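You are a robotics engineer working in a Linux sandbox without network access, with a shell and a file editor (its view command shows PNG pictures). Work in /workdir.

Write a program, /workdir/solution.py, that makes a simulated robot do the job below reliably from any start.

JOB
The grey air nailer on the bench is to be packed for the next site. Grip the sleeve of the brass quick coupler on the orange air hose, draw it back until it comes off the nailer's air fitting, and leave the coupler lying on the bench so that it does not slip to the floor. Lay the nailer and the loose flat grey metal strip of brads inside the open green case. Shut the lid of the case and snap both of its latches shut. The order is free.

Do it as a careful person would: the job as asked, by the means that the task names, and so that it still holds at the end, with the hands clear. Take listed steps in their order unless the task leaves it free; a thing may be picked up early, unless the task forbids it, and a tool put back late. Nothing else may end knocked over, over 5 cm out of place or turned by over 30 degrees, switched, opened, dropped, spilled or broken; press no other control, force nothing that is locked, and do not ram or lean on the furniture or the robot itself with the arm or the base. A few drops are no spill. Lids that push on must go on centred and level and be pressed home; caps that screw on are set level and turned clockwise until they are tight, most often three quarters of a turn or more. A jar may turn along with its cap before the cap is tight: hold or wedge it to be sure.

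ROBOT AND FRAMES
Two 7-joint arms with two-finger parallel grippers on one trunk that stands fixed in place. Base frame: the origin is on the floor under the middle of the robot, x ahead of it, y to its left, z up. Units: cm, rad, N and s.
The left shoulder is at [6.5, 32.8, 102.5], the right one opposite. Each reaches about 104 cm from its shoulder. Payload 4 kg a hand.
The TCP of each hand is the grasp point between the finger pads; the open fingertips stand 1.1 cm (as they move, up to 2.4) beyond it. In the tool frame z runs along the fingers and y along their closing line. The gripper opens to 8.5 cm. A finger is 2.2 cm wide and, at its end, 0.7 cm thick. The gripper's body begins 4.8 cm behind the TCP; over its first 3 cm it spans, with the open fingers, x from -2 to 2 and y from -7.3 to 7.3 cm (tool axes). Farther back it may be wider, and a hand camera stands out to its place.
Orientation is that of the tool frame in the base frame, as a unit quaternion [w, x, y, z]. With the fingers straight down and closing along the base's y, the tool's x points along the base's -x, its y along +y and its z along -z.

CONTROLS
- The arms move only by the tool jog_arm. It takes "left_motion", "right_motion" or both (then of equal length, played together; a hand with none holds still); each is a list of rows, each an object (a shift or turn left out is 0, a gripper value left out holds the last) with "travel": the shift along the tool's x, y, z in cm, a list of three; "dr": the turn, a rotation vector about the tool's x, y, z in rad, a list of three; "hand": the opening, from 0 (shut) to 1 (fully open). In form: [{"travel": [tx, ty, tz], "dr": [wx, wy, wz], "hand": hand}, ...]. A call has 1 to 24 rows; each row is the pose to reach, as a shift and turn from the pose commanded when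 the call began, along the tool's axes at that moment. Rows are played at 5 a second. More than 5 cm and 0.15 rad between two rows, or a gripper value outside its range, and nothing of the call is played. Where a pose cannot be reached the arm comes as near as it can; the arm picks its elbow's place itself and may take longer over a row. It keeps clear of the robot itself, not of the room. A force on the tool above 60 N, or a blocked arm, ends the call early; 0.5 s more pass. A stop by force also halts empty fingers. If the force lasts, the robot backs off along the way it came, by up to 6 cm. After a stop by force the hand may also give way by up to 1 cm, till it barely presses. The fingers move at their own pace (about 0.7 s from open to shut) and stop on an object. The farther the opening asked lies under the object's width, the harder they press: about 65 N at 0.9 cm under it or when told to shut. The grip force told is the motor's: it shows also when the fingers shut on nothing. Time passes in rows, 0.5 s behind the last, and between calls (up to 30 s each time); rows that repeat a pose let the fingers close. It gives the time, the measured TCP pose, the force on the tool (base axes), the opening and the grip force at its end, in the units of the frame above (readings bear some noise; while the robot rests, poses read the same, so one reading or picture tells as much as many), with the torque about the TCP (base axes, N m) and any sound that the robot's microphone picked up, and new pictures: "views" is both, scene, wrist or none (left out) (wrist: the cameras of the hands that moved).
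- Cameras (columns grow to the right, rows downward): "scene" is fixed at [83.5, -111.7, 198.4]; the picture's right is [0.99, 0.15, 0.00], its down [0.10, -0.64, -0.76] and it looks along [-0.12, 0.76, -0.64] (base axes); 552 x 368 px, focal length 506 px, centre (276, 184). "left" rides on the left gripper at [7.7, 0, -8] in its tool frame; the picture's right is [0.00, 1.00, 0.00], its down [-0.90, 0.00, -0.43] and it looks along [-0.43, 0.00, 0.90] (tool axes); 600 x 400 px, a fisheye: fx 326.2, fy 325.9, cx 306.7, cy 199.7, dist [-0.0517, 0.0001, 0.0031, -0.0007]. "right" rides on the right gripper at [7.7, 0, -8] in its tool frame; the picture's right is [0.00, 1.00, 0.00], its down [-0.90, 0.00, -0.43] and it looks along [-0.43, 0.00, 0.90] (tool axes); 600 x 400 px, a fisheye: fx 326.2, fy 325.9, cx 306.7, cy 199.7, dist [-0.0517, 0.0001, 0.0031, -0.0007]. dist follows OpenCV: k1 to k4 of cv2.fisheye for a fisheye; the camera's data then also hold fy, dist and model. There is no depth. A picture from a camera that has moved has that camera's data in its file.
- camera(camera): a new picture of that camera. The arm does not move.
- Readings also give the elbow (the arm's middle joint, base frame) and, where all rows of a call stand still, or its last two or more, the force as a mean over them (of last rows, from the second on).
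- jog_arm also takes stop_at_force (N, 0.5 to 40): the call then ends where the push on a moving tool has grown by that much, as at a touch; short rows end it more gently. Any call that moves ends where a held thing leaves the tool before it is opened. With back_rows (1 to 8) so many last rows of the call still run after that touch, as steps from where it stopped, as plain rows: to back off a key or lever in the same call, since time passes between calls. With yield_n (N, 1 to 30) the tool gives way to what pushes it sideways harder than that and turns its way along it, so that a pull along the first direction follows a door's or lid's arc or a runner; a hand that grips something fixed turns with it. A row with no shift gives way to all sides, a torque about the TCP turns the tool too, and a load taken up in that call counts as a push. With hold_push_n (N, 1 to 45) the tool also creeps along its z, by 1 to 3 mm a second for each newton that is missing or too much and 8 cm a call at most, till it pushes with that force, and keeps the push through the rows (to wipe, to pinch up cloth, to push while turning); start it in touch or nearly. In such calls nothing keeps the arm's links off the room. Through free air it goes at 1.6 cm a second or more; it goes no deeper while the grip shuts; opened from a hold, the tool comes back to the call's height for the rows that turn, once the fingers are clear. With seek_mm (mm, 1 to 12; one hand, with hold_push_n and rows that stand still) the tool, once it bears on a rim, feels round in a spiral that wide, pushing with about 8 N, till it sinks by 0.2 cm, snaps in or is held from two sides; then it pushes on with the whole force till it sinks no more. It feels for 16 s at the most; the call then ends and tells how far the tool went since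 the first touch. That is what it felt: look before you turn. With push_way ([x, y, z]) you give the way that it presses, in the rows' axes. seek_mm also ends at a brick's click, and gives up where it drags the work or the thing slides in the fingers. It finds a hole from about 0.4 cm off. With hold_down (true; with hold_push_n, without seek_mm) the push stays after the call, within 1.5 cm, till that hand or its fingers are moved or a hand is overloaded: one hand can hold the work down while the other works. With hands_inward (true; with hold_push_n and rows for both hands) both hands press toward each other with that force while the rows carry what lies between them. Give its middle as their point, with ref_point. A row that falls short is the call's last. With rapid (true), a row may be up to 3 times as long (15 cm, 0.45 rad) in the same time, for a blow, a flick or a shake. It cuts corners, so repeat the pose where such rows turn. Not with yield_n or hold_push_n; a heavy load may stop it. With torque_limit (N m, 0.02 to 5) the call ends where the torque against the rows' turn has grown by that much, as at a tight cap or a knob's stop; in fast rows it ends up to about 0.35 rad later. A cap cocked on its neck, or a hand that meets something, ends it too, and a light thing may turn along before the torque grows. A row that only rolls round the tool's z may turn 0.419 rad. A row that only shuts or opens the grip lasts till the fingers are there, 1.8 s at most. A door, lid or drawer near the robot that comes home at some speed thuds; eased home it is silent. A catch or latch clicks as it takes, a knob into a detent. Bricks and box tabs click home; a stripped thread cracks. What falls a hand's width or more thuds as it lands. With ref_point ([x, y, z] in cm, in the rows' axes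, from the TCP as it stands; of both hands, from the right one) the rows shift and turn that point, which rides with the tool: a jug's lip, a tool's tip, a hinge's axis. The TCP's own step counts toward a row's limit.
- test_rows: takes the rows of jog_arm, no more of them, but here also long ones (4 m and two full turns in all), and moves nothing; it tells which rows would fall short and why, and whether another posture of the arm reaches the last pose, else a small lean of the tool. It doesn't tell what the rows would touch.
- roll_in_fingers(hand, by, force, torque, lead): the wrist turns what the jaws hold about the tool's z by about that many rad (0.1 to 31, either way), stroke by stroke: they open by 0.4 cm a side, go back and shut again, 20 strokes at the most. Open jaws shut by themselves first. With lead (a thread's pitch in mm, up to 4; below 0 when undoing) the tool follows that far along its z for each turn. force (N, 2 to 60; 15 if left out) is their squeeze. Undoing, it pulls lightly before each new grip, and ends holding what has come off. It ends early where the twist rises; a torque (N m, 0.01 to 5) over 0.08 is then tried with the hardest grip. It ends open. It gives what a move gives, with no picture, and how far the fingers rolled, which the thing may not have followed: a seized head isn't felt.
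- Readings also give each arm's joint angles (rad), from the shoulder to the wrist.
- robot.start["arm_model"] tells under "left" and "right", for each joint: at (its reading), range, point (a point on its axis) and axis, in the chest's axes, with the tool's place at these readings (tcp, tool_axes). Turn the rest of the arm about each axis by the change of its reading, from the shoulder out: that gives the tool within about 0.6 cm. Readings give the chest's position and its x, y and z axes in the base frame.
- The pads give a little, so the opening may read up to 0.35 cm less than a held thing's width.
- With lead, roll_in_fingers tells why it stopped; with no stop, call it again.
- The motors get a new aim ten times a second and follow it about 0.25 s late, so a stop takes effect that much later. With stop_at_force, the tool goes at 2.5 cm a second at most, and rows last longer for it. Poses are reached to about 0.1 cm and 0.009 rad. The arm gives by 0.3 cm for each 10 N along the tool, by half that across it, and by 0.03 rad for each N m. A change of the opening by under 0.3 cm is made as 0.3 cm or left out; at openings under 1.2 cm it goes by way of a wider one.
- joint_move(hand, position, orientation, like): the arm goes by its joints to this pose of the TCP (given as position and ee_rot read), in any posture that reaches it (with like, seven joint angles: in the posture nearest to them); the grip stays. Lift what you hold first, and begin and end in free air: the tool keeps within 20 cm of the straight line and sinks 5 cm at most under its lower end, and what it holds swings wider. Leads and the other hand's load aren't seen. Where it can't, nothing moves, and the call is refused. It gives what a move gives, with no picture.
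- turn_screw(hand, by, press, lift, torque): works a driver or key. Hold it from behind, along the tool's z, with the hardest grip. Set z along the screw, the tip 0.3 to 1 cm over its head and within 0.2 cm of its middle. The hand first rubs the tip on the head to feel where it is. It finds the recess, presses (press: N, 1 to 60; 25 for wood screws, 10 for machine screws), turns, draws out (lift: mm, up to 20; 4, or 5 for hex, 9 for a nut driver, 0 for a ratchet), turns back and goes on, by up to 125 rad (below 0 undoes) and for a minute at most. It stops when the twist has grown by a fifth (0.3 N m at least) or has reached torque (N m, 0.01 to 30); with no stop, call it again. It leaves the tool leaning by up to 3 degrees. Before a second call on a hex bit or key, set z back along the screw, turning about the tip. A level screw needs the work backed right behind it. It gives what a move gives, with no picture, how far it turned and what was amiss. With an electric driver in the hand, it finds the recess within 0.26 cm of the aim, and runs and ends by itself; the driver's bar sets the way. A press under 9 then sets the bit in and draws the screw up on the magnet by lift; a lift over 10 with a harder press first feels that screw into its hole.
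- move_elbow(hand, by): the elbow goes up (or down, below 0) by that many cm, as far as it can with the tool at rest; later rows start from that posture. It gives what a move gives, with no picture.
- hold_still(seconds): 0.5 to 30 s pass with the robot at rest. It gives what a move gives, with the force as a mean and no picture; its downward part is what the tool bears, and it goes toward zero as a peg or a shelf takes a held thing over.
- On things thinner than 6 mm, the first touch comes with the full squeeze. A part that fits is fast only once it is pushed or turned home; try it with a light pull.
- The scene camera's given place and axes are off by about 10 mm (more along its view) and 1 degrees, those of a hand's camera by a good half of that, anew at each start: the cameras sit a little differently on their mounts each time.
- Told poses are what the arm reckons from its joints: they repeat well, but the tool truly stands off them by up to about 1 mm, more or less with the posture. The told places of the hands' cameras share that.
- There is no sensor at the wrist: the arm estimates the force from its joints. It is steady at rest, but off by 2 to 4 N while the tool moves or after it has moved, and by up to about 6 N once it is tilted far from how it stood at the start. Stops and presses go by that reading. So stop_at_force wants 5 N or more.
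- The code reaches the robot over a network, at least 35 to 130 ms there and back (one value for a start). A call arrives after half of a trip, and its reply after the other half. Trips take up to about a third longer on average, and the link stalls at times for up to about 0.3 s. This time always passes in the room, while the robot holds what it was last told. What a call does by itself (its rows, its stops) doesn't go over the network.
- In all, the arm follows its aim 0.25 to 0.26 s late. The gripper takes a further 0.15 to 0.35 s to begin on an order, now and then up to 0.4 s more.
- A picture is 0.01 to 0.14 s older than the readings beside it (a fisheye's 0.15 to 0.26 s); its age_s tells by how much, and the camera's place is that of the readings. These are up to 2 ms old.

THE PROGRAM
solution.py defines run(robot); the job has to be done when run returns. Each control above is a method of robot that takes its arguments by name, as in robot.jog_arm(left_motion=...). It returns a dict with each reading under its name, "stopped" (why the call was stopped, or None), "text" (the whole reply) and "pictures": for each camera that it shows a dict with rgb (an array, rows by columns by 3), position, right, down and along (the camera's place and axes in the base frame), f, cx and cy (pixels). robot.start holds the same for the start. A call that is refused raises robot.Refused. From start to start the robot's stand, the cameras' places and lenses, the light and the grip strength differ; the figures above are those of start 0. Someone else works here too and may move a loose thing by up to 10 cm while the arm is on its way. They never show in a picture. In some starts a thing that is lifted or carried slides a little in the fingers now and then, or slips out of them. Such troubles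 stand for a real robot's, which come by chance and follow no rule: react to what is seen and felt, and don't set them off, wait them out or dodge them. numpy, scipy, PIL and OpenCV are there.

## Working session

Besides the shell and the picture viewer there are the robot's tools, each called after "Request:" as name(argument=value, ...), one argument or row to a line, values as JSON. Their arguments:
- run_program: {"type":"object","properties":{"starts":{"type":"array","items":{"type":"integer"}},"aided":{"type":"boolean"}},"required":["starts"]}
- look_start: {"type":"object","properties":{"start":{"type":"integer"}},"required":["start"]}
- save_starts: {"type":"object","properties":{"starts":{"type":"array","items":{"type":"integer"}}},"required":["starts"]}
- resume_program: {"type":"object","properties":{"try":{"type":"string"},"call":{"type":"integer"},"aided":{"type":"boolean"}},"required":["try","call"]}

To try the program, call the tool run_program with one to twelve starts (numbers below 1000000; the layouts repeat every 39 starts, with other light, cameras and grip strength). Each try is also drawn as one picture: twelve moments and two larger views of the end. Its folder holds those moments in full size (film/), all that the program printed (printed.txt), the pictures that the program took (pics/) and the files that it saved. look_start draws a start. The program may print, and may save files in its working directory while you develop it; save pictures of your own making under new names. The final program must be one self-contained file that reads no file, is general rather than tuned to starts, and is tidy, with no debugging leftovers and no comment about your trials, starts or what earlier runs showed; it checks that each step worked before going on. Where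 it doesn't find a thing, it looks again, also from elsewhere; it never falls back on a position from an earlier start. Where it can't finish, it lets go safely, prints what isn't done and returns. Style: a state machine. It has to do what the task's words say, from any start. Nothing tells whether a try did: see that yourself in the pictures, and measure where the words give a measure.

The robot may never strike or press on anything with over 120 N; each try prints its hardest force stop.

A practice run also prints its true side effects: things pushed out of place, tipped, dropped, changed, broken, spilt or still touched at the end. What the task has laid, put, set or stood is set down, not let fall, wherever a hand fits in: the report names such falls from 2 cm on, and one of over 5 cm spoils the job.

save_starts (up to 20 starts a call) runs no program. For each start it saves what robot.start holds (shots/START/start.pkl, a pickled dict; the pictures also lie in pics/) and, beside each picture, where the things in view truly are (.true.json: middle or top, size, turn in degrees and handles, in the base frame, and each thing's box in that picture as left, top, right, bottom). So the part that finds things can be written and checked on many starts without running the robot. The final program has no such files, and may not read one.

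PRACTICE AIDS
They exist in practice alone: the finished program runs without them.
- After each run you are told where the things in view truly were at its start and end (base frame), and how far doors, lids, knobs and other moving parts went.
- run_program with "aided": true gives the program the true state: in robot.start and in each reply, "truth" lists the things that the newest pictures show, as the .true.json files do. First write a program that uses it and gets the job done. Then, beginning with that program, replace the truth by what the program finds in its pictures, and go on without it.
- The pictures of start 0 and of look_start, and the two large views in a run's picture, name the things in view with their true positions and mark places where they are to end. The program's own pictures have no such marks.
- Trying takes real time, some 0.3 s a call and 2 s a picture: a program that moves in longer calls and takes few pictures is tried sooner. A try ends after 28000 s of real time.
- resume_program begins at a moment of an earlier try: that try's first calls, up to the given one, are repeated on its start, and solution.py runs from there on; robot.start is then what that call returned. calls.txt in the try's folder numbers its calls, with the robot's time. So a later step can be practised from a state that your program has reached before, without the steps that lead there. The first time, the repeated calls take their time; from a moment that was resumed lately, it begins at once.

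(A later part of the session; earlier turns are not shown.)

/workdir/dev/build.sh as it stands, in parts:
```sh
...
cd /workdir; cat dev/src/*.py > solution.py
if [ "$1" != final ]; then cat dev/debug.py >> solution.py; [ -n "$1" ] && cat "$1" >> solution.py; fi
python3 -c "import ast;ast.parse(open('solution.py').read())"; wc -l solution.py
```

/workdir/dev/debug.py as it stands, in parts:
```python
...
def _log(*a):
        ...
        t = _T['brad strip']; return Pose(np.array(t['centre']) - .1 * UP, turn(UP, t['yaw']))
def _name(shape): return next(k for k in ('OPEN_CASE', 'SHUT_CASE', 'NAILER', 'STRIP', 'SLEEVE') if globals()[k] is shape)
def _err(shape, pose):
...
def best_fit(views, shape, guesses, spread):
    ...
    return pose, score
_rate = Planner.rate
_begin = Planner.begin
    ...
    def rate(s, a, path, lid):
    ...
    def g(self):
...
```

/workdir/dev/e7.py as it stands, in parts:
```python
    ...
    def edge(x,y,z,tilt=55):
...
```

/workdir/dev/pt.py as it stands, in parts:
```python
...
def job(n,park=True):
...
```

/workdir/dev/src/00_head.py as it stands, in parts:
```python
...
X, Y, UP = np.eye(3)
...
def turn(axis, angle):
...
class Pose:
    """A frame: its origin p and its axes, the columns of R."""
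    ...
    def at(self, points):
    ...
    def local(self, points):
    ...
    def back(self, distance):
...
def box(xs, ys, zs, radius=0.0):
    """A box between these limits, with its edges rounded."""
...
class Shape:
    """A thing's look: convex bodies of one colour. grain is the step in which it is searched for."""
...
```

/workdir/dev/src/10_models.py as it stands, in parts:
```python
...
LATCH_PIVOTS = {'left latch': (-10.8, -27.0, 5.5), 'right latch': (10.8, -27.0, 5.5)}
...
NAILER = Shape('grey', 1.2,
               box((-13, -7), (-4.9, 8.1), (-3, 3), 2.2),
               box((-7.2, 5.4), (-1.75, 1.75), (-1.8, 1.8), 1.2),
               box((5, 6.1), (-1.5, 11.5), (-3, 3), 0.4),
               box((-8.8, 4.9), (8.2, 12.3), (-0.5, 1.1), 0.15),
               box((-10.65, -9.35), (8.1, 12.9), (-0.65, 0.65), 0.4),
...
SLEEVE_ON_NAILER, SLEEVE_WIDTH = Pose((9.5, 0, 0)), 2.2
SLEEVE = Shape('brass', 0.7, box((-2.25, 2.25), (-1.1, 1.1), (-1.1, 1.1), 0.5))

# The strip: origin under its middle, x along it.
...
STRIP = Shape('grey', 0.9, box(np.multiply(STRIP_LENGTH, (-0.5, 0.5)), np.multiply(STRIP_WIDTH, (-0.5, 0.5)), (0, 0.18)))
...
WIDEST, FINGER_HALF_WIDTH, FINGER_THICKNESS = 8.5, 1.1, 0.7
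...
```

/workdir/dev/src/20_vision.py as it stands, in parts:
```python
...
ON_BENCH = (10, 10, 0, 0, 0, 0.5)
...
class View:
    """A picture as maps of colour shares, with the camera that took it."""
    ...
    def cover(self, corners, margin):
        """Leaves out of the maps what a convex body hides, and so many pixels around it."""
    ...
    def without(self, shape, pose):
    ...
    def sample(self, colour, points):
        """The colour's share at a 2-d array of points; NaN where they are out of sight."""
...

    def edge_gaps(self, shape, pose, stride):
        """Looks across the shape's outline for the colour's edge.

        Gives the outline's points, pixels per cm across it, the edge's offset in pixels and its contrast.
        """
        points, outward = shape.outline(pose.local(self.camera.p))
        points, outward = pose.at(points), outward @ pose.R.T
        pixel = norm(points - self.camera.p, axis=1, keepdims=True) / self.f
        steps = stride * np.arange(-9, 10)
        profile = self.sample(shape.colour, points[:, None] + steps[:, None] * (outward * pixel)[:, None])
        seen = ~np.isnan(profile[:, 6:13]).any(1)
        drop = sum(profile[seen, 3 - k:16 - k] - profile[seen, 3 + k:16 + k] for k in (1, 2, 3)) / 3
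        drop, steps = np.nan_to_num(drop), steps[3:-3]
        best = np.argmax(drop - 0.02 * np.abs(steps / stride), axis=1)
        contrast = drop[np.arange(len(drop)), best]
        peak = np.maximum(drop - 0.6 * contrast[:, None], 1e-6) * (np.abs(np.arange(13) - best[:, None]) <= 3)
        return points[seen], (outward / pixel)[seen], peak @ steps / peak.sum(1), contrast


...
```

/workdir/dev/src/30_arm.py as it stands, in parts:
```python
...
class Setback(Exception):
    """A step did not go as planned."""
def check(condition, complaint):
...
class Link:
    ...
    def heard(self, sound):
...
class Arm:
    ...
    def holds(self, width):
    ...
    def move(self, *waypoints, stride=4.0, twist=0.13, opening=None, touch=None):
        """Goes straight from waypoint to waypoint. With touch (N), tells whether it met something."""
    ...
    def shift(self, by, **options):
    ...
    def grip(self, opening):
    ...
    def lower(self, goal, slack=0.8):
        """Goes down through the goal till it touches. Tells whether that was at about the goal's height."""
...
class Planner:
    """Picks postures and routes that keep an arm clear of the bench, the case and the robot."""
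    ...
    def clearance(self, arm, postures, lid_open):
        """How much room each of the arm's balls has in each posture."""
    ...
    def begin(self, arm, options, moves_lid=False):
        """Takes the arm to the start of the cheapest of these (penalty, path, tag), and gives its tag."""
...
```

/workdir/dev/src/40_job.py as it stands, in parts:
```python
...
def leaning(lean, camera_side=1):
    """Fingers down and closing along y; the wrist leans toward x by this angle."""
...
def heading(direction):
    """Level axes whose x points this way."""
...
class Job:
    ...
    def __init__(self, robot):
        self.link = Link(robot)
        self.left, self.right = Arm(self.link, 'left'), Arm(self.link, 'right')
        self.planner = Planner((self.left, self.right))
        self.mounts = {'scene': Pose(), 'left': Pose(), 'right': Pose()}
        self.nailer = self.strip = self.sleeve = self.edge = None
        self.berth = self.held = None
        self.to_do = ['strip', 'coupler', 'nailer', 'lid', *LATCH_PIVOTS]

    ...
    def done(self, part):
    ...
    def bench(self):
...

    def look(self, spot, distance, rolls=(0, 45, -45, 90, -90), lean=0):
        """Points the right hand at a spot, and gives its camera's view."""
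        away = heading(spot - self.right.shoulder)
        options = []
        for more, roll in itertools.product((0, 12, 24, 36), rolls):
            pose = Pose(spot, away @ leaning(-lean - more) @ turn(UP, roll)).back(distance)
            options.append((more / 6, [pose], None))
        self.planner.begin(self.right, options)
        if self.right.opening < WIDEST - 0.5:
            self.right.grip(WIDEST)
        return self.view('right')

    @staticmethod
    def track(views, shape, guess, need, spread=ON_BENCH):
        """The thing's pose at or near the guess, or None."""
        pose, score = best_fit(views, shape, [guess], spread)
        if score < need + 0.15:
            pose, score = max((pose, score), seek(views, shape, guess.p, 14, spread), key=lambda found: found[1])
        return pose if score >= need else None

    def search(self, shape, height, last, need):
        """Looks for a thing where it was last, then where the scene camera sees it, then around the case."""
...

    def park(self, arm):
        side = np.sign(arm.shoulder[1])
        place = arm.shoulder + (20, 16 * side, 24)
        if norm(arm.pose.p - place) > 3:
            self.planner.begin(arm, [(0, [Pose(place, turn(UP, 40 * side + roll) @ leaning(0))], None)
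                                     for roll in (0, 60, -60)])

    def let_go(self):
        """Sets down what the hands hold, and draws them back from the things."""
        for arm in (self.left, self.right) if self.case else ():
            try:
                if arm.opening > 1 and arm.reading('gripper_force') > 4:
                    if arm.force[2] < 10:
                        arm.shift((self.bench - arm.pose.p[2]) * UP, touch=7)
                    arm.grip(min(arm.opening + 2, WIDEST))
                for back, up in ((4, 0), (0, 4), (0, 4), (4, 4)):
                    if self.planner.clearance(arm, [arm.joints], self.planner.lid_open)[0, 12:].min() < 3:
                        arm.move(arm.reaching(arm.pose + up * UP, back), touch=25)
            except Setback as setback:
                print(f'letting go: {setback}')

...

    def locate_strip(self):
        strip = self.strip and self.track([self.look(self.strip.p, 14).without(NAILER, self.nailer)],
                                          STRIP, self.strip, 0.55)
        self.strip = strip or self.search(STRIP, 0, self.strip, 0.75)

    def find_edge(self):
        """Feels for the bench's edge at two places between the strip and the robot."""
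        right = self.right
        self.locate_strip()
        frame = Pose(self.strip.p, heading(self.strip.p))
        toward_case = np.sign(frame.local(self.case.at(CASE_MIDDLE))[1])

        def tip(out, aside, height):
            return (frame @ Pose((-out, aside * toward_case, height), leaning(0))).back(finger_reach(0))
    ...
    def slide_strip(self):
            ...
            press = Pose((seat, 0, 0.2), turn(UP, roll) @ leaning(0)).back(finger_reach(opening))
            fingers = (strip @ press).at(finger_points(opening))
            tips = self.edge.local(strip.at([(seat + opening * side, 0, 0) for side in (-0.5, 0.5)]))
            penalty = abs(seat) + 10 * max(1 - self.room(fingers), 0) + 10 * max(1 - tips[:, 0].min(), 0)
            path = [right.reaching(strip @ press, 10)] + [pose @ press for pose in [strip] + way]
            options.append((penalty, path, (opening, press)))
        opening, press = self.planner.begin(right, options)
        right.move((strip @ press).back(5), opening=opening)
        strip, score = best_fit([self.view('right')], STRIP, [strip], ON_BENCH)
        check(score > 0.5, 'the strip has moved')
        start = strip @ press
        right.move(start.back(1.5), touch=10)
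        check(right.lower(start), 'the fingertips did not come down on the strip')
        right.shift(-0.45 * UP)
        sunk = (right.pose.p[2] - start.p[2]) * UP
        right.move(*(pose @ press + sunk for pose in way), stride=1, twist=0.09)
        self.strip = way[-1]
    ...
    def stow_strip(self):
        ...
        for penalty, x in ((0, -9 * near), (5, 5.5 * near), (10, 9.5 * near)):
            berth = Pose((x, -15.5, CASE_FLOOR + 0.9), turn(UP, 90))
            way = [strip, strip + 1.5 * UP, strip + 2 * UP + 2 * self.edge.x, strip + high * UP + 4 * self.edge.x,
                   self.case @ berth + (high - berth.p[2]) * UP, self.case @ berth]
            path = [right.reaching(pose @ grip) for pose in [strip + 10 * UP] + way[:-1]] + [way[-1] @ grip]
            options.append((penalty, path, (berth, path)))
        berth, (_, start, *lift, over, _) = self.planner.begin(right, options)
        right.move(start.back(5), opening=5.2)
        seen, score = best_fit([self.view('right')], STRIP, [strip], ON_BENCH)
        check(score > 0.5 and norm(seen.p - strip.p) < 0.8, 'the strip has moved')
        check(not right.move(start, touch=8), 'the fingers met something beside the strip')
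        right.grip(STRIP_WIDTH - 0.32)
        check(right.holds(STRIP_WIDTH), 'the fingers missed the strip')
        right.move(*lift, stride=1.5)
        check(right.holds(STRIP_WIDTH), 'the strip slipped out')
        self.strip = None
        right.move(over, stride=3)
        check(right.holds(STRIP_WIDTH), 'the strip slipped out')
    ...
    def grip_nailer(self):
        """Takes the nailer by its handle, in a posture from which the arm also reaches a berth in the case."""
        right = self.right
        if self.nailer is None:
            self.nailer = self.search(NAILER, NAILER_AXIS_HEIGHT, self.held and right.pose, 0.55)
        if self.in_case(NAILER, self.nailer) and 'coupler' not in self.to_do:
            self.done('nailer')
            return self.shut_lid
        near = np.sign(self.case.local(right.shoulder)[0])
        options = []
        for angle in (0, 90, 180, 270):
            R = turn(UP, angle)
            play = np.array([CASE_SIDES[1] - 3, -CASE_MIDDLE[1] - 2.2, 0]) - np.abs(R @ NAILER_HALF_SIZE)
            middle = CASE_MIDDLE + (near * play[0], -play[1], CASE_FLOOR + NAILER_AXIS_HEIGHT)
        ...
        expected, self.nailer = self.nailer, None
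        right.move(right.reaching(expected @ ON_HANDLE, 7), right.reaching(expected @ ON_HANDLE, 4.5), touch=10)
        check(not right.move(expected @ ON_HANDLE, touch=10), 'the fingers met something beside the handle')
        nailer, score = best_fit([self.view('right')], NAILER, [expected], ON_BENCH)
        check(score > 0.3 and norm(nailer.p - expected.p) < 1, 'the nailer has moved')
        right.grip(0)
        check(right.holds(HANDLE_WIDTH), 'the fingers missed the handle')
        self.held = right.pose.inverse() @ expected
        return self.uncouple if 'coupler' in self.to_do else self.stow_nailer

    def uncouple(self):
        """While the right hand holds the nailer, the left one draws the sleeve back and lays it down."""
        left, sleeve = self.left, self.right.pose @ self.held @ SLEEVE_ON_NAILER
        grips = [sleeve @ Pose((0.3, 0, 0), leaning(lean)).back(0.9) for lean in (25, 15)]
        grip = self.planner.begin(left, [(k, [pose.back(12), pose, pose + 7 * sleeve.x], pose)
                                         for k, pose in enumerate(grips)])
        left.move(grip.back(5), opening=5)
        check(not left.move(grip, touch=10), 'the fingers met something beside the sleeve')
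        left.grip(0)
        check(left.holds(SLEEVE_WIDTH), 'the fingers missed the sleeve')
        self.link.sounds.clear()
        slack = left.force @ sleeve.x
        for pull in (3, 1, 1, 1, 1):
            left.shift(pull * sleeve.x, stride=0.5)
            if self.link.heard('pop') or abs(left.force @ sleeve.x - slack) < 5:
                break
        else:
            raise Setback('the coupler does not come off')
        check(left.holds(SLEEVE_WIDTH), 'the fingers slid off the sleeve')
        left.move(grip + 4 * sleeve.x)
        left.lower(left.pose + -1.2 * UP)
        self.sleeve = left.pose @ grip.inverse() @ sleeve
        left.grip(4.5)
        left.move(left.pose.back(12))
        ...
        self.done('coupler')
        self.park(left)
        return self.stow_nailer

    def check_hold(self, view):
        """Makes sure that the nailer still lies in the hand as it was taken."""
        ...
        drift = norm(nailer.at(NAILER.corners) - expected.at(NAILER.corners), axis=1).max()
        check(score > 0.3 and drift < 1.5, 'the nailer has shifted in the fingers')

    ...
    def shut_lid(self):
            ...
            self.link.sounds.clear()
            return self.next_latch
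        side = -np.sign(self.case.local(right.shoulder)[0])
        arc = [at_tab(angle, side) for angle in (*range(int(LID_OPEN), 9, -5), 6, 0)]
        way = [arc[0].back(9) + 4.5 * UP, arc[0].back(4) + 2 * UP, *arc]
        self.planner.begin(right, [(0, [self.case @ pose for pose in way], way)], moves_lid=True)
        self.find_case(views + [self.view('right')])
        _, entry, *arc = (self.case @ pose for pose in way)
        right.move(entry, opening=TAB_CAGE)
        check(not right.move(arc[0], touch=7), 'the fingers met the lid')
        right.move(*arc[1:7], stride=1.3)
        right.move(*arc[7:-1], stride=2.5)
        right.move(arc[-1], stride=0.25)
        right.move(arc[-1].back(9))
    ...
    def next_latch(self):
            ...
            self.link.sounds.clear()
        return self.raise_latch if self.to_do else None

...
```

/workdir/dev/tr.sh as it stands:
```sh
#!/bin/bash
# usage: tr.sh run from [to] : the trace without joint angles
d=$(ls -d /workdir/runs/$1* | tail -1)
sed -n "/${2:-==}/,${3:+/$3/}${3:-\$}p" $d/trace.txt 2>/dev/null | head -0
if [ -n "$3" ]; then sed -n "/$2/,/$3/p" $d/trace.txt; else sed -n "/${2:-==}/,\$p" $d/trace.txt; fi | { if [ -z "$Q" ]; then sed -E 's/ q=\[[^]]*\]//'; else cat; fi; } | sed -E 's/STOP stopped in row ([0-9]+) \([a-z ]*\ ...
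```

View /workdir/view/m.png

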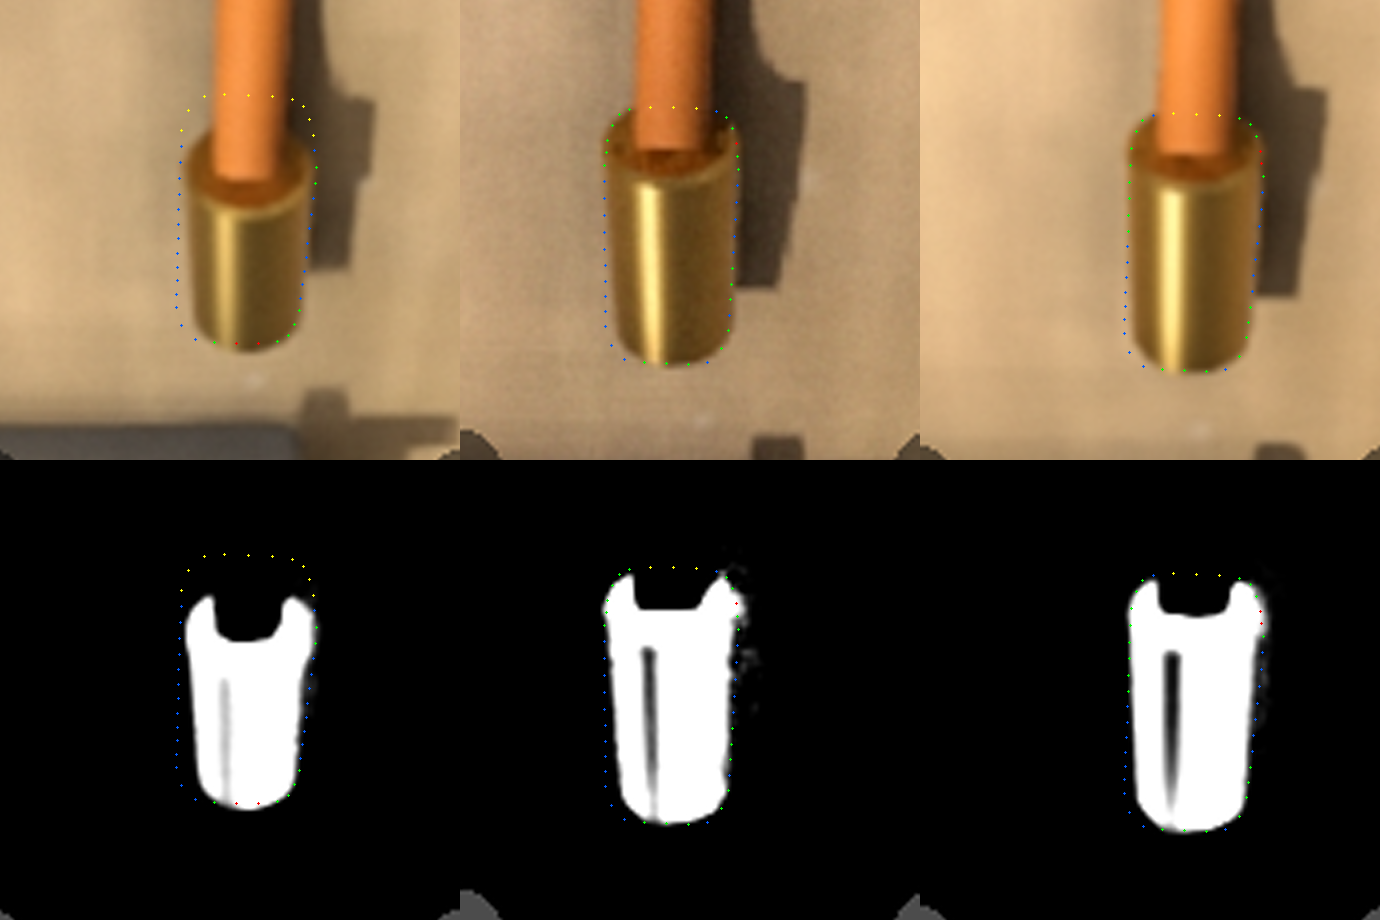

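```bash
cd /workdir; python3 - <<'EOF'
def edit(p):
    global s,path
    path=p; s=open(p).read()
def rep(a,b):
    global s
    assert s.count(a)==1,(a,s.count(a)); s=s.replace(a,b)
def between(a,b): return s[s.index(a):s.index(b,s.index(a))]
def save(): open(path,'w').write(s)
edit('dev/src/10_models.py')
rep("SLEEVE = Shape('brass', 0.7, box((-2.25, 2.25), (-1.1, 1.1), (-1.1, 1.1), 0.5))\n","")
save()
edit('dev/src/20_vision.py')
rep("    def edge_gaps(self",'''    def area(self, colour, pose, half_size, step=0.25):
        """How much of a square about this pose has the colour, in cm^2."""
        span = np.arange(-half_size, half_size, step)
        points = pose.at(np.dstack([*np.meshgrid(span, span), np.zeros((len(span),) * 2)]))
        return np.nansum(self.sample(colour, points)) * step ** 2

    def edge_gaps(self''')
save()
edit('dev/src/40_job.py')
rep("self.to_do = ['strip', 'coupler', 'nailer', 'lid', *LATCH_PIVOTS]","self.to_do = ['strip', 'uncoupling', 'nailer', 'lid', *LATCH_PIVOTS, 'coupler on the bench']")
rep("and 'coupler' not in self.to_do","and 'uncoupling' not in self.to_do")
rep("if 'coupler' in self.to_do else","if 'uncoupling' in self.to_do else")
rep(between("        left.move(grip.back(5), opening=5)","    def check_hold"),'''        if self.sleeve and self.view('left').area('brass', sleeve + -sleeve.x, 2) < 2:
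            self.done('uncoupling')
            self.park(left)
            return self.stow_nailer
        left.move(grip.back(5), opening=5)
        check(not left.move(grip, touch=10), 'the fingers met something beside the sleeve')
        left.grip(0)
        check(left.holds(SLEEVE_WIDTH), 'the fingers missed the sleeve')
        self.sleeve, slack = sleeve + 4 * sleeve.x + -1.5 * UP, left.force @ sleeve.x
        for pull in (3, 1, 1, 1, 1):
            left.shift(pull * sleeve.x, stride=0.5)
            if self.link.heard('pop') or abs(left.force @ sleeve.x - slack) < 5:
                break
        else:
            raise Setback('the coupler does not come off')
        check(left.holds(SLEEVE_WIDTH), 'the fingers slid off the sleeve')
        left.move(grip + 4 * sleeve.x)
        left.lower(left.pose + -1.2 * UP)
        left.grip(4.5)
        left.move(left.pose.back(12))
        view = self.view('left')
        check(view.area('brass', sleeve + -sleeve.x, 2) < 2, 'the coupler is still on the nailer')
        self.done('uncoupling')
        check(view.area('brass', self.sleeve, 7) > 4, 'the coupler does not lie where it was put')
        self.park(left)
        return self.stow_nailer

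''')
rep("return self.raise_latch if self.to_do else None","return self.raise_latch if self.to_do[0] in LATCH_PIVOTS else self.check_coupler")
rep('''        return self.next_latch


def run(robot)''','''        return self.next_latch

    def check_coupler(self):
        """Looks whether the coupler has stayed on the bench."""
        self.park(self.right)
        for distance in (16, 30):
            if self.look(self.sleeve.p, distance, arm=self.left).area('brass', self.sleeve, 0.7 * distance) > 4:
                self.done('coupler on the bench')
                break


def run(robot)''')
rep(between("    def look(self","    @staticmethod"),'''    def look(self, spot, distance, rolls=(0, 45, -45, 90, -90), lean=0, arm=None):
        """Points a hand at a spot, the right one if no arm is given, and gives its camera's view."""
        arm = arm or self.right
        away = heading(spot - arm.shoulder)
        options = []
        for more, roll in itertools.product((0, 12, 24, 36), rolls):
            pose = Pose(spot, away @ leaning(-lean - more) @ turn(UP, roll)).back(distance)
            options.append((more / 6, [pose], None))
        self.planner.begin(arm, options)
        if arm.opening < WIDEST - 0.5:
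            arm.grip(WIDEST)
        return self.view(arm.name)

''')
rep(between("    def locate_strip","    def find_edge"),'''    def for_strip(self, view):
        """The view without the nailer and the floor beside the strip, which are grey too."""
        if self.edge:
            along = self.edge.local(self.strip.p)[1]
            view.cover(self.edge.at(box((-9, -0.3), (along - 7, along + 7), (0, 0))), 1)
        return view.without(NAILER, self.nailer)

    def locate_strip(self):
        strip = self.strip and self.track([self.for_strip(self.look(self.strip.p, 14))], STRIP, self.strip, 0.55)
        self.strip = strip or self.search(STRIP, 0, self.strip, 0.75)

''')
rep("strip, score = best_fit([self.view('right')], STRIP, [strip], ON_BENCH)","strip, score = best_fit([self.for_strip(self.view('right'))], STRIP, [strip], ON_BENCH)")
rep("seen, score = best_fit([self.view('right')], STRIP, [strip], ON_BENCH)\n        check(score > 0.5","seen, score = best_fit([self.for_strip(self.view('right'))], STRIP, [strip], ON_BENCH)\n        check(score > 0.4")
save()
edit('dev/debug.py')
rep("'STRIP', 'SLEEVE')","'STRIP')")
rep("_rate = Planner.rate","""_area = View.area
def _area2(self, *a):
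    r = _area(self, *a); _log(f'    area {a[0]} {a[2]} -> {r:.1f}'); return r
View.area = _area2
_rate = Planner.rate""")
save()
EOF
cat > dev/t4.py <<'EOF'
exec(open('/workdir/dev/vt.py').read())
for run,p,yw in (('021_start1',(44.3,-4.5,91.4),91),('021_start2',(38.0,24.4,91.4),134),('017_start0',(41.7,28.1,91.4),135)):
    f=sorted(glob.glob(f'/workdir/runs/{run}/pics/*left.png'))[1]
    v=view(f,opening=4.5); g=Pose(p,turn(UP,yw))
    print(v.area('brass',g,7),v.area('brass',g+(-5*g.x)+1.5*UP,2),v.area('brass',g+(-g.x),2),v.area('brass',g,21))
EOF
python3 dev/t4.py; W=180 dev/tr.sh 021_start2 "== survey" | grep -E "==|fit|plan|heard|SETBACK|case \[|mount|edge" | cut -c1-150
```

```text
8.736568 1.0165534 6.8501997 10.28511
9.493225 0.7934508 7.055912 11.606054
9.602283 0.61118835 7.238637 11.395111
== survey after call 0 clock 0.0 cpu 1
      truth sanding case [73.7, -17.9, 94.2] -27.0 0
    fit OPEN_CASE n=8 score 0.94 [80.04 -6.05 88.49] yaw -27.5 tilt 0.0 err [-0.87 -2.3  -1.51] -0.5
    fit NAILER n=8 score 0.91 [46.2  12.75 91.49] yaw 135.4 tilt 0.0 err [-1.48 -2.43 -1.51] 0.4
    plan left [28.5, 28.7, 28.3]
    plan right [1.7]
    plan right [0.9]
    plan right [0.6]
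    plan right [4.5, 1.1]
    plan right [4.5, 1.2]
    fit OPEN_CASE n=8 score 0.64 [80.53 -3.77 90.6 ] yaw -26.5 tilt 0.0 err [-0.38 -0.02  0.6 ] 0.5
    fit NAILER n=8 score 0.67 [47.39 14.98 93.87] yaw 135.3 tilt 0.0 err [-0.29 -0.2   0.87] 0.3
    fit STRIP n=8 score 0.99 [29.02 11.88 89.69] yaw 135.1 tilt 0.0 err [ 0.02 -0.12 -0.31] 0.1
    mount right [-0.27 -0.32  1.04] [0.48 0.34 0.22]
    mount scene [-0.07 -0.76  0.07] [ 0.48  0.84 -0.77]
    case [81.12 -3.62 89.69] yaw -26.8 tilt 0.0 err [ 0.21  0.13 -0.31] 0.2 nailer [47.63 15.26 92.69] yaw 135.4 tilt 0.0 err [-0.04  0.08 -0.31] 0.4
== find_edge after call 18 clock 50.3 cpu 10
    plan right [2.0, 1.9, 2.2, 1.8, 2.3]
    fit STRIP n=1 score 0.98 [28.89 11.95 89.69] yaw 135.1 tilt 0.0 err [-0.11 -0.05 -0.31] 0.1
    plan right [2.8]
    edge [26.75  7.21 89.69] yaw 45.0 tilt 0.0
== slide_strip after call 34 clock 80.8 cpu 10
    plan right [2.2, 2.0, 2.3, 2.2, 2.5, 1.7, 1.5, 1.8, 1.7, 2.0]
    fit STRIP n=1 score 1.00 [28.9  11.9  89.69] yaw 135.0 tilt 0.0 err [-0.1  -0.1  -0.31] -0.0
    plan right [3.4, 2.3, 3.4, 2.3, 3.6, 2.2]
    fit STRIP n=1 score 1.00 [28.91 11.84 89.69] yaw 135.1 tilt 0.0 err [-0.09 -0.16 -0.31] 0.1
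== slide_strip after call 49 clock 103.2 cpu 11
    plan right [2.2, 2.0, 2.4, 1.9, 2.5]
    fit STRIP n=1 score 0.98 [27.27 14.19 89.69] yaw 45.5 tilt 0.0 err [-0.13 -0.11 -0.31] 0.5
    plan right [2.6, 2.2]
    fit STRIP n=1 score 1.00 [27.25 14.29 89.69] yaw 45.5 tilt 0.0 err [-0.15 -0.01 -0.31] 0.5
== slide_strip after call 63 clock 119.6 cpu 11
    plan right [2.0, 1.8, 2.1, 1.7, 2.5]
    fit STRIP n=1 score 0.67 [24.85 11.63 89.69] yaw 46.0 tilt 0.0 err [-0.15 -0.07 -0.31] 1.0
    fit STRIP n=8 score 0.67 [24.85 11.63 89.69] yaw -134.0 tilt 0.0 err [-0.15 -0.07 -0.31] 1.0
== stow_strip after call 67 clock 124.4 cpu 12
    plan right [inf, 7.7, 5.5]
    fit STRIP n=1 score 0.71 [24.89 11.51 89.69] yaw 46.0 tilt 0.0 err [-0.11 -0.19 -0.31] 1.0
    fit OPEN_CASE n=1 score 0.82 [81.17 -3.63 89.69] yaw -27.0 tilt 0.0 err [ 0.26  0.12 -0.31] 0.0
    fit STRIP n=1 score 0.90 [ 69.2  -14.89  90.09] yaw 63.0 tilt 0.0 err [-0.1  -0.09 -0.31] -0.0
== grip_nailer after call 85 clock 152.5 cpu 12
    plan right [152.5, 9.7, 8.6, inf]
    fit NAILER n=1 score 0.80 [47.54 15.18 92.69] yaw 135.4 tilt 0.0 err [-0.14 -0.   -0.31] 0.4
    fit NAILER n=1 score 0.53 [47.47 15.14 92.69] yaw 136.0 tilt 0.0 err [-0.21 -0.04 -0.31] 1.0
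== uncouple after call 95 clock 173.7 cpu 13
    plan left [10.1, 8.2]
      >> ['heard: pop']
    fit SLEEVE n=1 score 0.60 [37.64 24.16 91.72] yaw 133.1 tilt 0.1 
    plan left [20.8, 20.6, 21.0]
== stow_nailer after call 110 clock 205.2 cpu 13
    fit NAILER n=1 score 0.42 [47.53 15.18 95.94] yaw 135.2 tilt 1.9 err [-0.06  0.09  0.14] -0.8
    fit NAILER n=1 score 0.35 [ 40.9   -2.25 104.26] yaw -116.9 tilt 2.8 err [-0.02 -0.08 -0.54] 0.1
    fit OPEN_CASE n=1 score 0.86 [81.19 -3.67 89.69] yaw -27.0 tilt 0.0 err [ 0.28  0.08 -0.31] 0.0
    fit NAILER n=1 score 0.59 [ 64.34 -14.41  93.09] yaw -116.2 tilt 0.0 err [-0.18 -0.35 -0.31] 0.8
    fit NAILER n=8 score 0.59 [ 64.34 -14.41  93.09] yaw -116.2 tilt 0.0 err [-0.18 -0.35 -0.31] 0.8
== shut_lid after call 126 clock 230.7 cpu 14
    plan right [1.8, 1.9, 1.7]
    fit OPEN_CASE n=1 score 0.95 [81.12 -3.66 89.69] yaw -27.0 tilt 0.0 err [ 0.21  0.09 -0.31] 0.0
    fit SHUT_CASE n=1 score 0.43 [81.61 -3.34 89.69] yaw -27.0 tilt 0.0 err [ 0.7   0.41 -0.31] 0.0
    fit OPEN_CASE n=1 score 0.95 [81.12 -3.66 89.69] yaw -27.0 tilt 0.0 err [ 0.21  0.09 -0.31] 0.0
    plan right [4.0]
    fit OPEN_CASE n=1 score 0.88 [81.09 -3.68 89.69] yaw -26.9 tilt 0.0 err [ 0.18  0.08 -0.31] 0.1
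== shut_lid after call 145 clock 263.6 cpu 14
    plan right [2.1, 2.3, 2.2, 1.6, 1.8, 1.7]
    fit OPEN_CASE n=1 score 0.40 [81.09 -3.41 89.69] yaw -27.9 tilt 0.0 err [ 0.18  0.34 -0.31] -0.9
    fit SHUT_CASE n=1 score 0.78 [81.13 -3.69 89.69] yaw -26.6 tilt 0.0 err [ 0.22  0.06 -0.31] 0.4
    fit SHUT_CASE n=1 score 0.78 [81.13 -3.69 89.69] yaw -26.6 tilt 0.0 err [ 0.22  0.06 -0.31] 0.4
== next_latch after call 153 clock 274.4 cpu 14
== raise_latch after call 153 clock 274.4 cpu 14
    plan right [5.6, 7.2, 11.8]
    fit SHUT_CASE n=1 score 0.87 [81.28 -3.14 89.69] yaw -27.0 tilt 0.0 err [ 0.38  0.61 -0.31] 0.0
      truth sanding case [73.8, -17.9, 94.2] -27.0 0
== snap_latch after call 161 clock 294.0 cpu 14
    plan right [8.1, 7.7, 2.5, 2.0]
    fit SHUT_CASE n=1 score 0.69 [81.51 -3.68 89.69] yaw -26.9 tilt 0.0 err [ 0.5   0.07 -0.31] 0.1
      >> ['heard: click']
== next_latch after call 176 clock 318.2 cpu 15
== raise_latch after call 176 clock 318.2 cpu 15
    plan right [5.4, 5.3, 5.4]
    fit SHUT_CASE n=1 score 0.84 [81.21 -3.07 89.69] yaw -27.0 tilt 0.0 err [ 0.2   0.68 -0.31] 0.0
== snap_latch after call 184 clock 334.9 cpu 15
    plan right [inf, inf, inf, inf, 3.2, 2.9, 3.1, 2.9]
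    fit SHUT_CASE n=1 score 0.75 [80.9  -3.49 89.69] yaw -26.7 tilt 0.0 err [-0.11  0.27 -0.31] 0.3
      >> ['heard: click']
== next_latch after call 203 clock 361.6 cpu 15
== withdraw after call 203 clock 361.6 cpu 15
    plan right [11.1, 10.9, 11.4]
```

```bash
cd /workdir; cat > dev/p7.py <<'EOF'
exec(open('/workdir/dev/pt.py').read())
for n in (0,1,2):
  J=job(n,False)
  for arm in (J.left,J.right):
    side=np.sign(arm.shoulder[1]); out=[]
    for d in ((20,16,24),(14,16,24),(10,20,24),(10,24,18),(16,10,24),(20,8,24),(22,20,16)):
        place=arm.shoulder+np.multiply(d,(1,side,1))
        c,q=J.planner.rate(arm,[Pose(place,turn(UP,40*side)@leaning(0))],True)
        out.append((d,round(float(c),1)))
        if d==(20,16,24): print('   ',q,J.planner.clearance(arm,[q],True))
    print(n,arm.name,out)
EOF
python3 dev/p7.py
```

```text
    [-0.01 -0.1   0.56  1.23  0.06  2.   -0.11] [[ 8.35 16.74 23.75 23.63 23.52 27.32 21.76 16.21 10.65  5.1   5.1   5.1   5.6  -0.36 -0.36  7.58  6.63  9.09  8.12]]
0 left [((20, 16, 24), 13.7), ((14, 16, 24), 12.2), ((10, 20, 24), 12.1), ((10, 24, 18), 9.1), ((16, 10, 24), 12.4), ((20, 8, 24), 12.0), ((22, 20, 16), 13.9)]
    [-0.16 -0.09  0.43  1.22  0.04  2.   -0.09] [[ 8.36 16.74 23.45 23.23 23.01 27.64 32.15 36.92 40.35 42.95 36.   30.   24.5  28.5  23.2  19.   19.   15.5  16.46]]
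0 right [((20, 16, 24), 11.7), ((14, 16, 24), 12.2), ((10, 20, 24), 12.1), ((10, 24, 18), 7.9), ((16, 10, 24), 12.4), ((20, 8, 24), 12.0), ((22, 20, 16), 6.3)]
    [-0.56 -0.09  0.11  1.23  0.01  2.   -0.03] [[ 8.36 16.75 22.55 22.06 21.58 26.5  31.24 36.21 31.98 27.35 27.35 27.35 24.5  23.18 23.2  19.   19.   16.46 15.5 ]]
1 left [((20, 16, 24), 11.6), ((14, 16, 24), 12.0), ((10, 20, 24), 12.0), ((10, 24, 18), 7.7), ((16, 10, 24), 12.3), ((20, 8, 24), 11.9), ((22, 20, 16), 6.1)]
    [-0.68 -0.08  0.    1.23  0.    2.   -0.01] [[ 8.37 13.23 20.14 21.79 21.25 26.26 31.07 36.03 33.33 30.63 29.41 28.36 24.5  25.39 23.2  19.   19.   15.5  16.46]]
1 right [((20, 16, 24), 11.6), ((14, 16, 24), 12.1), ((10, 20, 24), 11.9), ((10, 24, 18), 7.7), ((16, 10, 24), 12.4), ((20, 8, 24), 11.9), ((22, 20, 16), 6.1)]
    [-0.01 -0.1   0.55  1.23  0.06  2.   -0.12] [[ 8.35 16.73 23.75 23.63 23.52 22.32 16.76 11.21  5.66  0.11  0.11  0.11  0.61 -5.35 -5.35  2.59  1.64  4.1   3.13]]
2 left [((20, 16, 24), 22.3), ((14, 16, 24), 14.6), ((10, 20, 24), 14.6), ((10, 24, 18), 13.7), ((16, 10, 24), 13.0), ((20, 8, 24), 13.4), ((22, 20, 16), 33.9)]
    [-0.17 -0.08  0.45  1.22  0.04  2.   -0.07] [[ 8.36 16.76 23.5  23.29 23.09 27.85 32.45 37.3  40.35 42.95 36.   30.   24.5  28.5  23.2  19.   19.   15.5  16.46]]
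2 right [((20, 16, 24), 11.4), ((14, 16, 24), 12.0), ((10, 20, 24), 12.0), ((10, 24, 18), 7.8), ((16, 10, 24), 12.2), ((20, 8, 24), 11.7), ((22, 20, 16), 6.0)]
```

```bash
cd /workdir; cat > dev/p7.py <<'EOF'
exec(open('/workdir/dev/pt.py').read())
for n in (0,1,2):
  J=job(n,False)
  for arm in (J.left,J.right):
    side=np.sign(arm.shoulder[1]); out=[]
    for d,l in (((18,10,22),-25),((16,12,24),-25),((14,14,24),-25),((18,10,22),-15),((14,18,20),-15),((12,20,20),-20)):
        place=arm.shoulder+np.multiply(d,(1,side,1))
        c,q=J.planner.rate(arm,[Pose(place,heading(place-arm.shoulder)@leaning(l))],True)
        out.append((d,l,round(float(c),1)))
        if d==(14,14,24): print('   ',q,J.planner.clearance(arm,[q],True).min())
    print(n,arm.name,out)
EOF
python3 dev/p7.py
```

```text
    [-0.69 -0.51  0.01  1.57  0.04  1.64 -0.07] 7.318747192922302
0 left [((18, 10, 22), -25, 3.7), ((16, 12, 24), -25, 5.1), ((14, 14, 24), -25, 5.2), ((18, 10, 22), -15, 6.6), ((14, 18, 20), -15, 5.1), ((12, 20, 20), -20, 3.5)]
    [-0.68 -0.51  0.01  1.57  0.05  1.64 -0.08] 7.313489005184735
0 right [((18, 10, 22), -25, 3.8), ((16, 12, 24), -25, 5.1), ((14, 14, 24), -25, 5.3), ((18, 10, 22), -15, 6.6), ((14, 18, 20), -15, 5.1), ((12, 20, 20), -20, 3.6)]
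    [-0.82 -0.52  0.01  1.57 -0.01  1.65  0.03] 7.267397524671637
1 left [((18, 10, 22), -25, 3.9), ((16, 12, 24), -25, 5.2), ((14, 14, 24), -25, 5.2), ((18, 10, 22), -15, 6.7), ((14, 18, 20), -15, 4.9), ((12, 20, 20), -20, 3.3)]
    [-0.79 -0.52  0.01  1.58 -0.    1.65  0.01] 7.266330209348041
1 right [((18, 10, 22), -25, 3.9), ((16, 12, 24), -25, 5.1), ((14, 14, 24), -25, 5.2), ((18, 10, 22), -15, 6.7), ((14, 18, 20), -15, 4.9), ((12, 20, 20), -20, 3.3)]
    [-0.69 -0.51  0.01  1.57  0.04  1.64 -0.07] 4.7402578971535005
2 left [((18, 10, 22), -25, 3.8), ((16, 12, 24), -25, 5.1), ((14, 14, 24), -25, 5.3), ((18, 10, 22), -15, 6.6), ((14, 18, 20), -15, 5.3), ((12, 20, 20), -20, 3.6)]
    [-0.68 -0.5   0.03  1.57  0.05  1.64 -0.06] 7.341051762236262
2 right [((18, 10, 22), -25, 3.7), ((16, 12, 24), -25, 5.0), ((14, 14, 24), -25, 5.1), ((18, 10, 22), -15, 6.5), ((14, 18, 20), -15, 4.9), ((12, 20, 20), -20, 3.4)]
```

```bash
cd /workdir; cat > dev/ed.py <<'EOF'
class F:
    def __init__(s,p): s.p='/workdir/dev/'+p; s.s=open(s.p).read()
    def rep(s,a,b):
        assert s.s.count(a)==1,(a,s.s.count(a)); s.s=s.s.replace(a,b); open(s.p,'w').write(s.s)
    def between(s,a,b): i=s.s.index(a); return s.s[i:s.s.index(b,i)]
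    def swap(s,a,b,new): s.rep(s.between(a,b),new)
head,models,vision,seek,arm,job,debug=[F(p) for p in ('src/00_head.py','src/10_models.py','src/20_vision.py','src/25_seek.py','src/30_arm.py','src/40_job.py','debug.py')]
EOF
python3 - <<'EOF'
exec(open('/workdir/dev/ed.py').read())
job.swap("    def park(self","    def let_go",'''    def park(self, arm):
        aside = np.array([18, 10 * np.sign(arm.shoulder[1]), 22])
        rest = Pose(arm.shoulder + aside, heading(aside) @ leaning(-25))
        if norm(arm.pose.p - rest.p) > 3:
            self.planner.begin(arm, [(0, [rest @ Pose(R=turn(UP, roll))], None) for roll in (0, 60, -60)])

''')
job.rep("check(score > 0.3 and drift < 1.5","check(score > 0.2 and drift < 1.5")
EOF
dev/build.sh
```

```text
1233 solution.py
```

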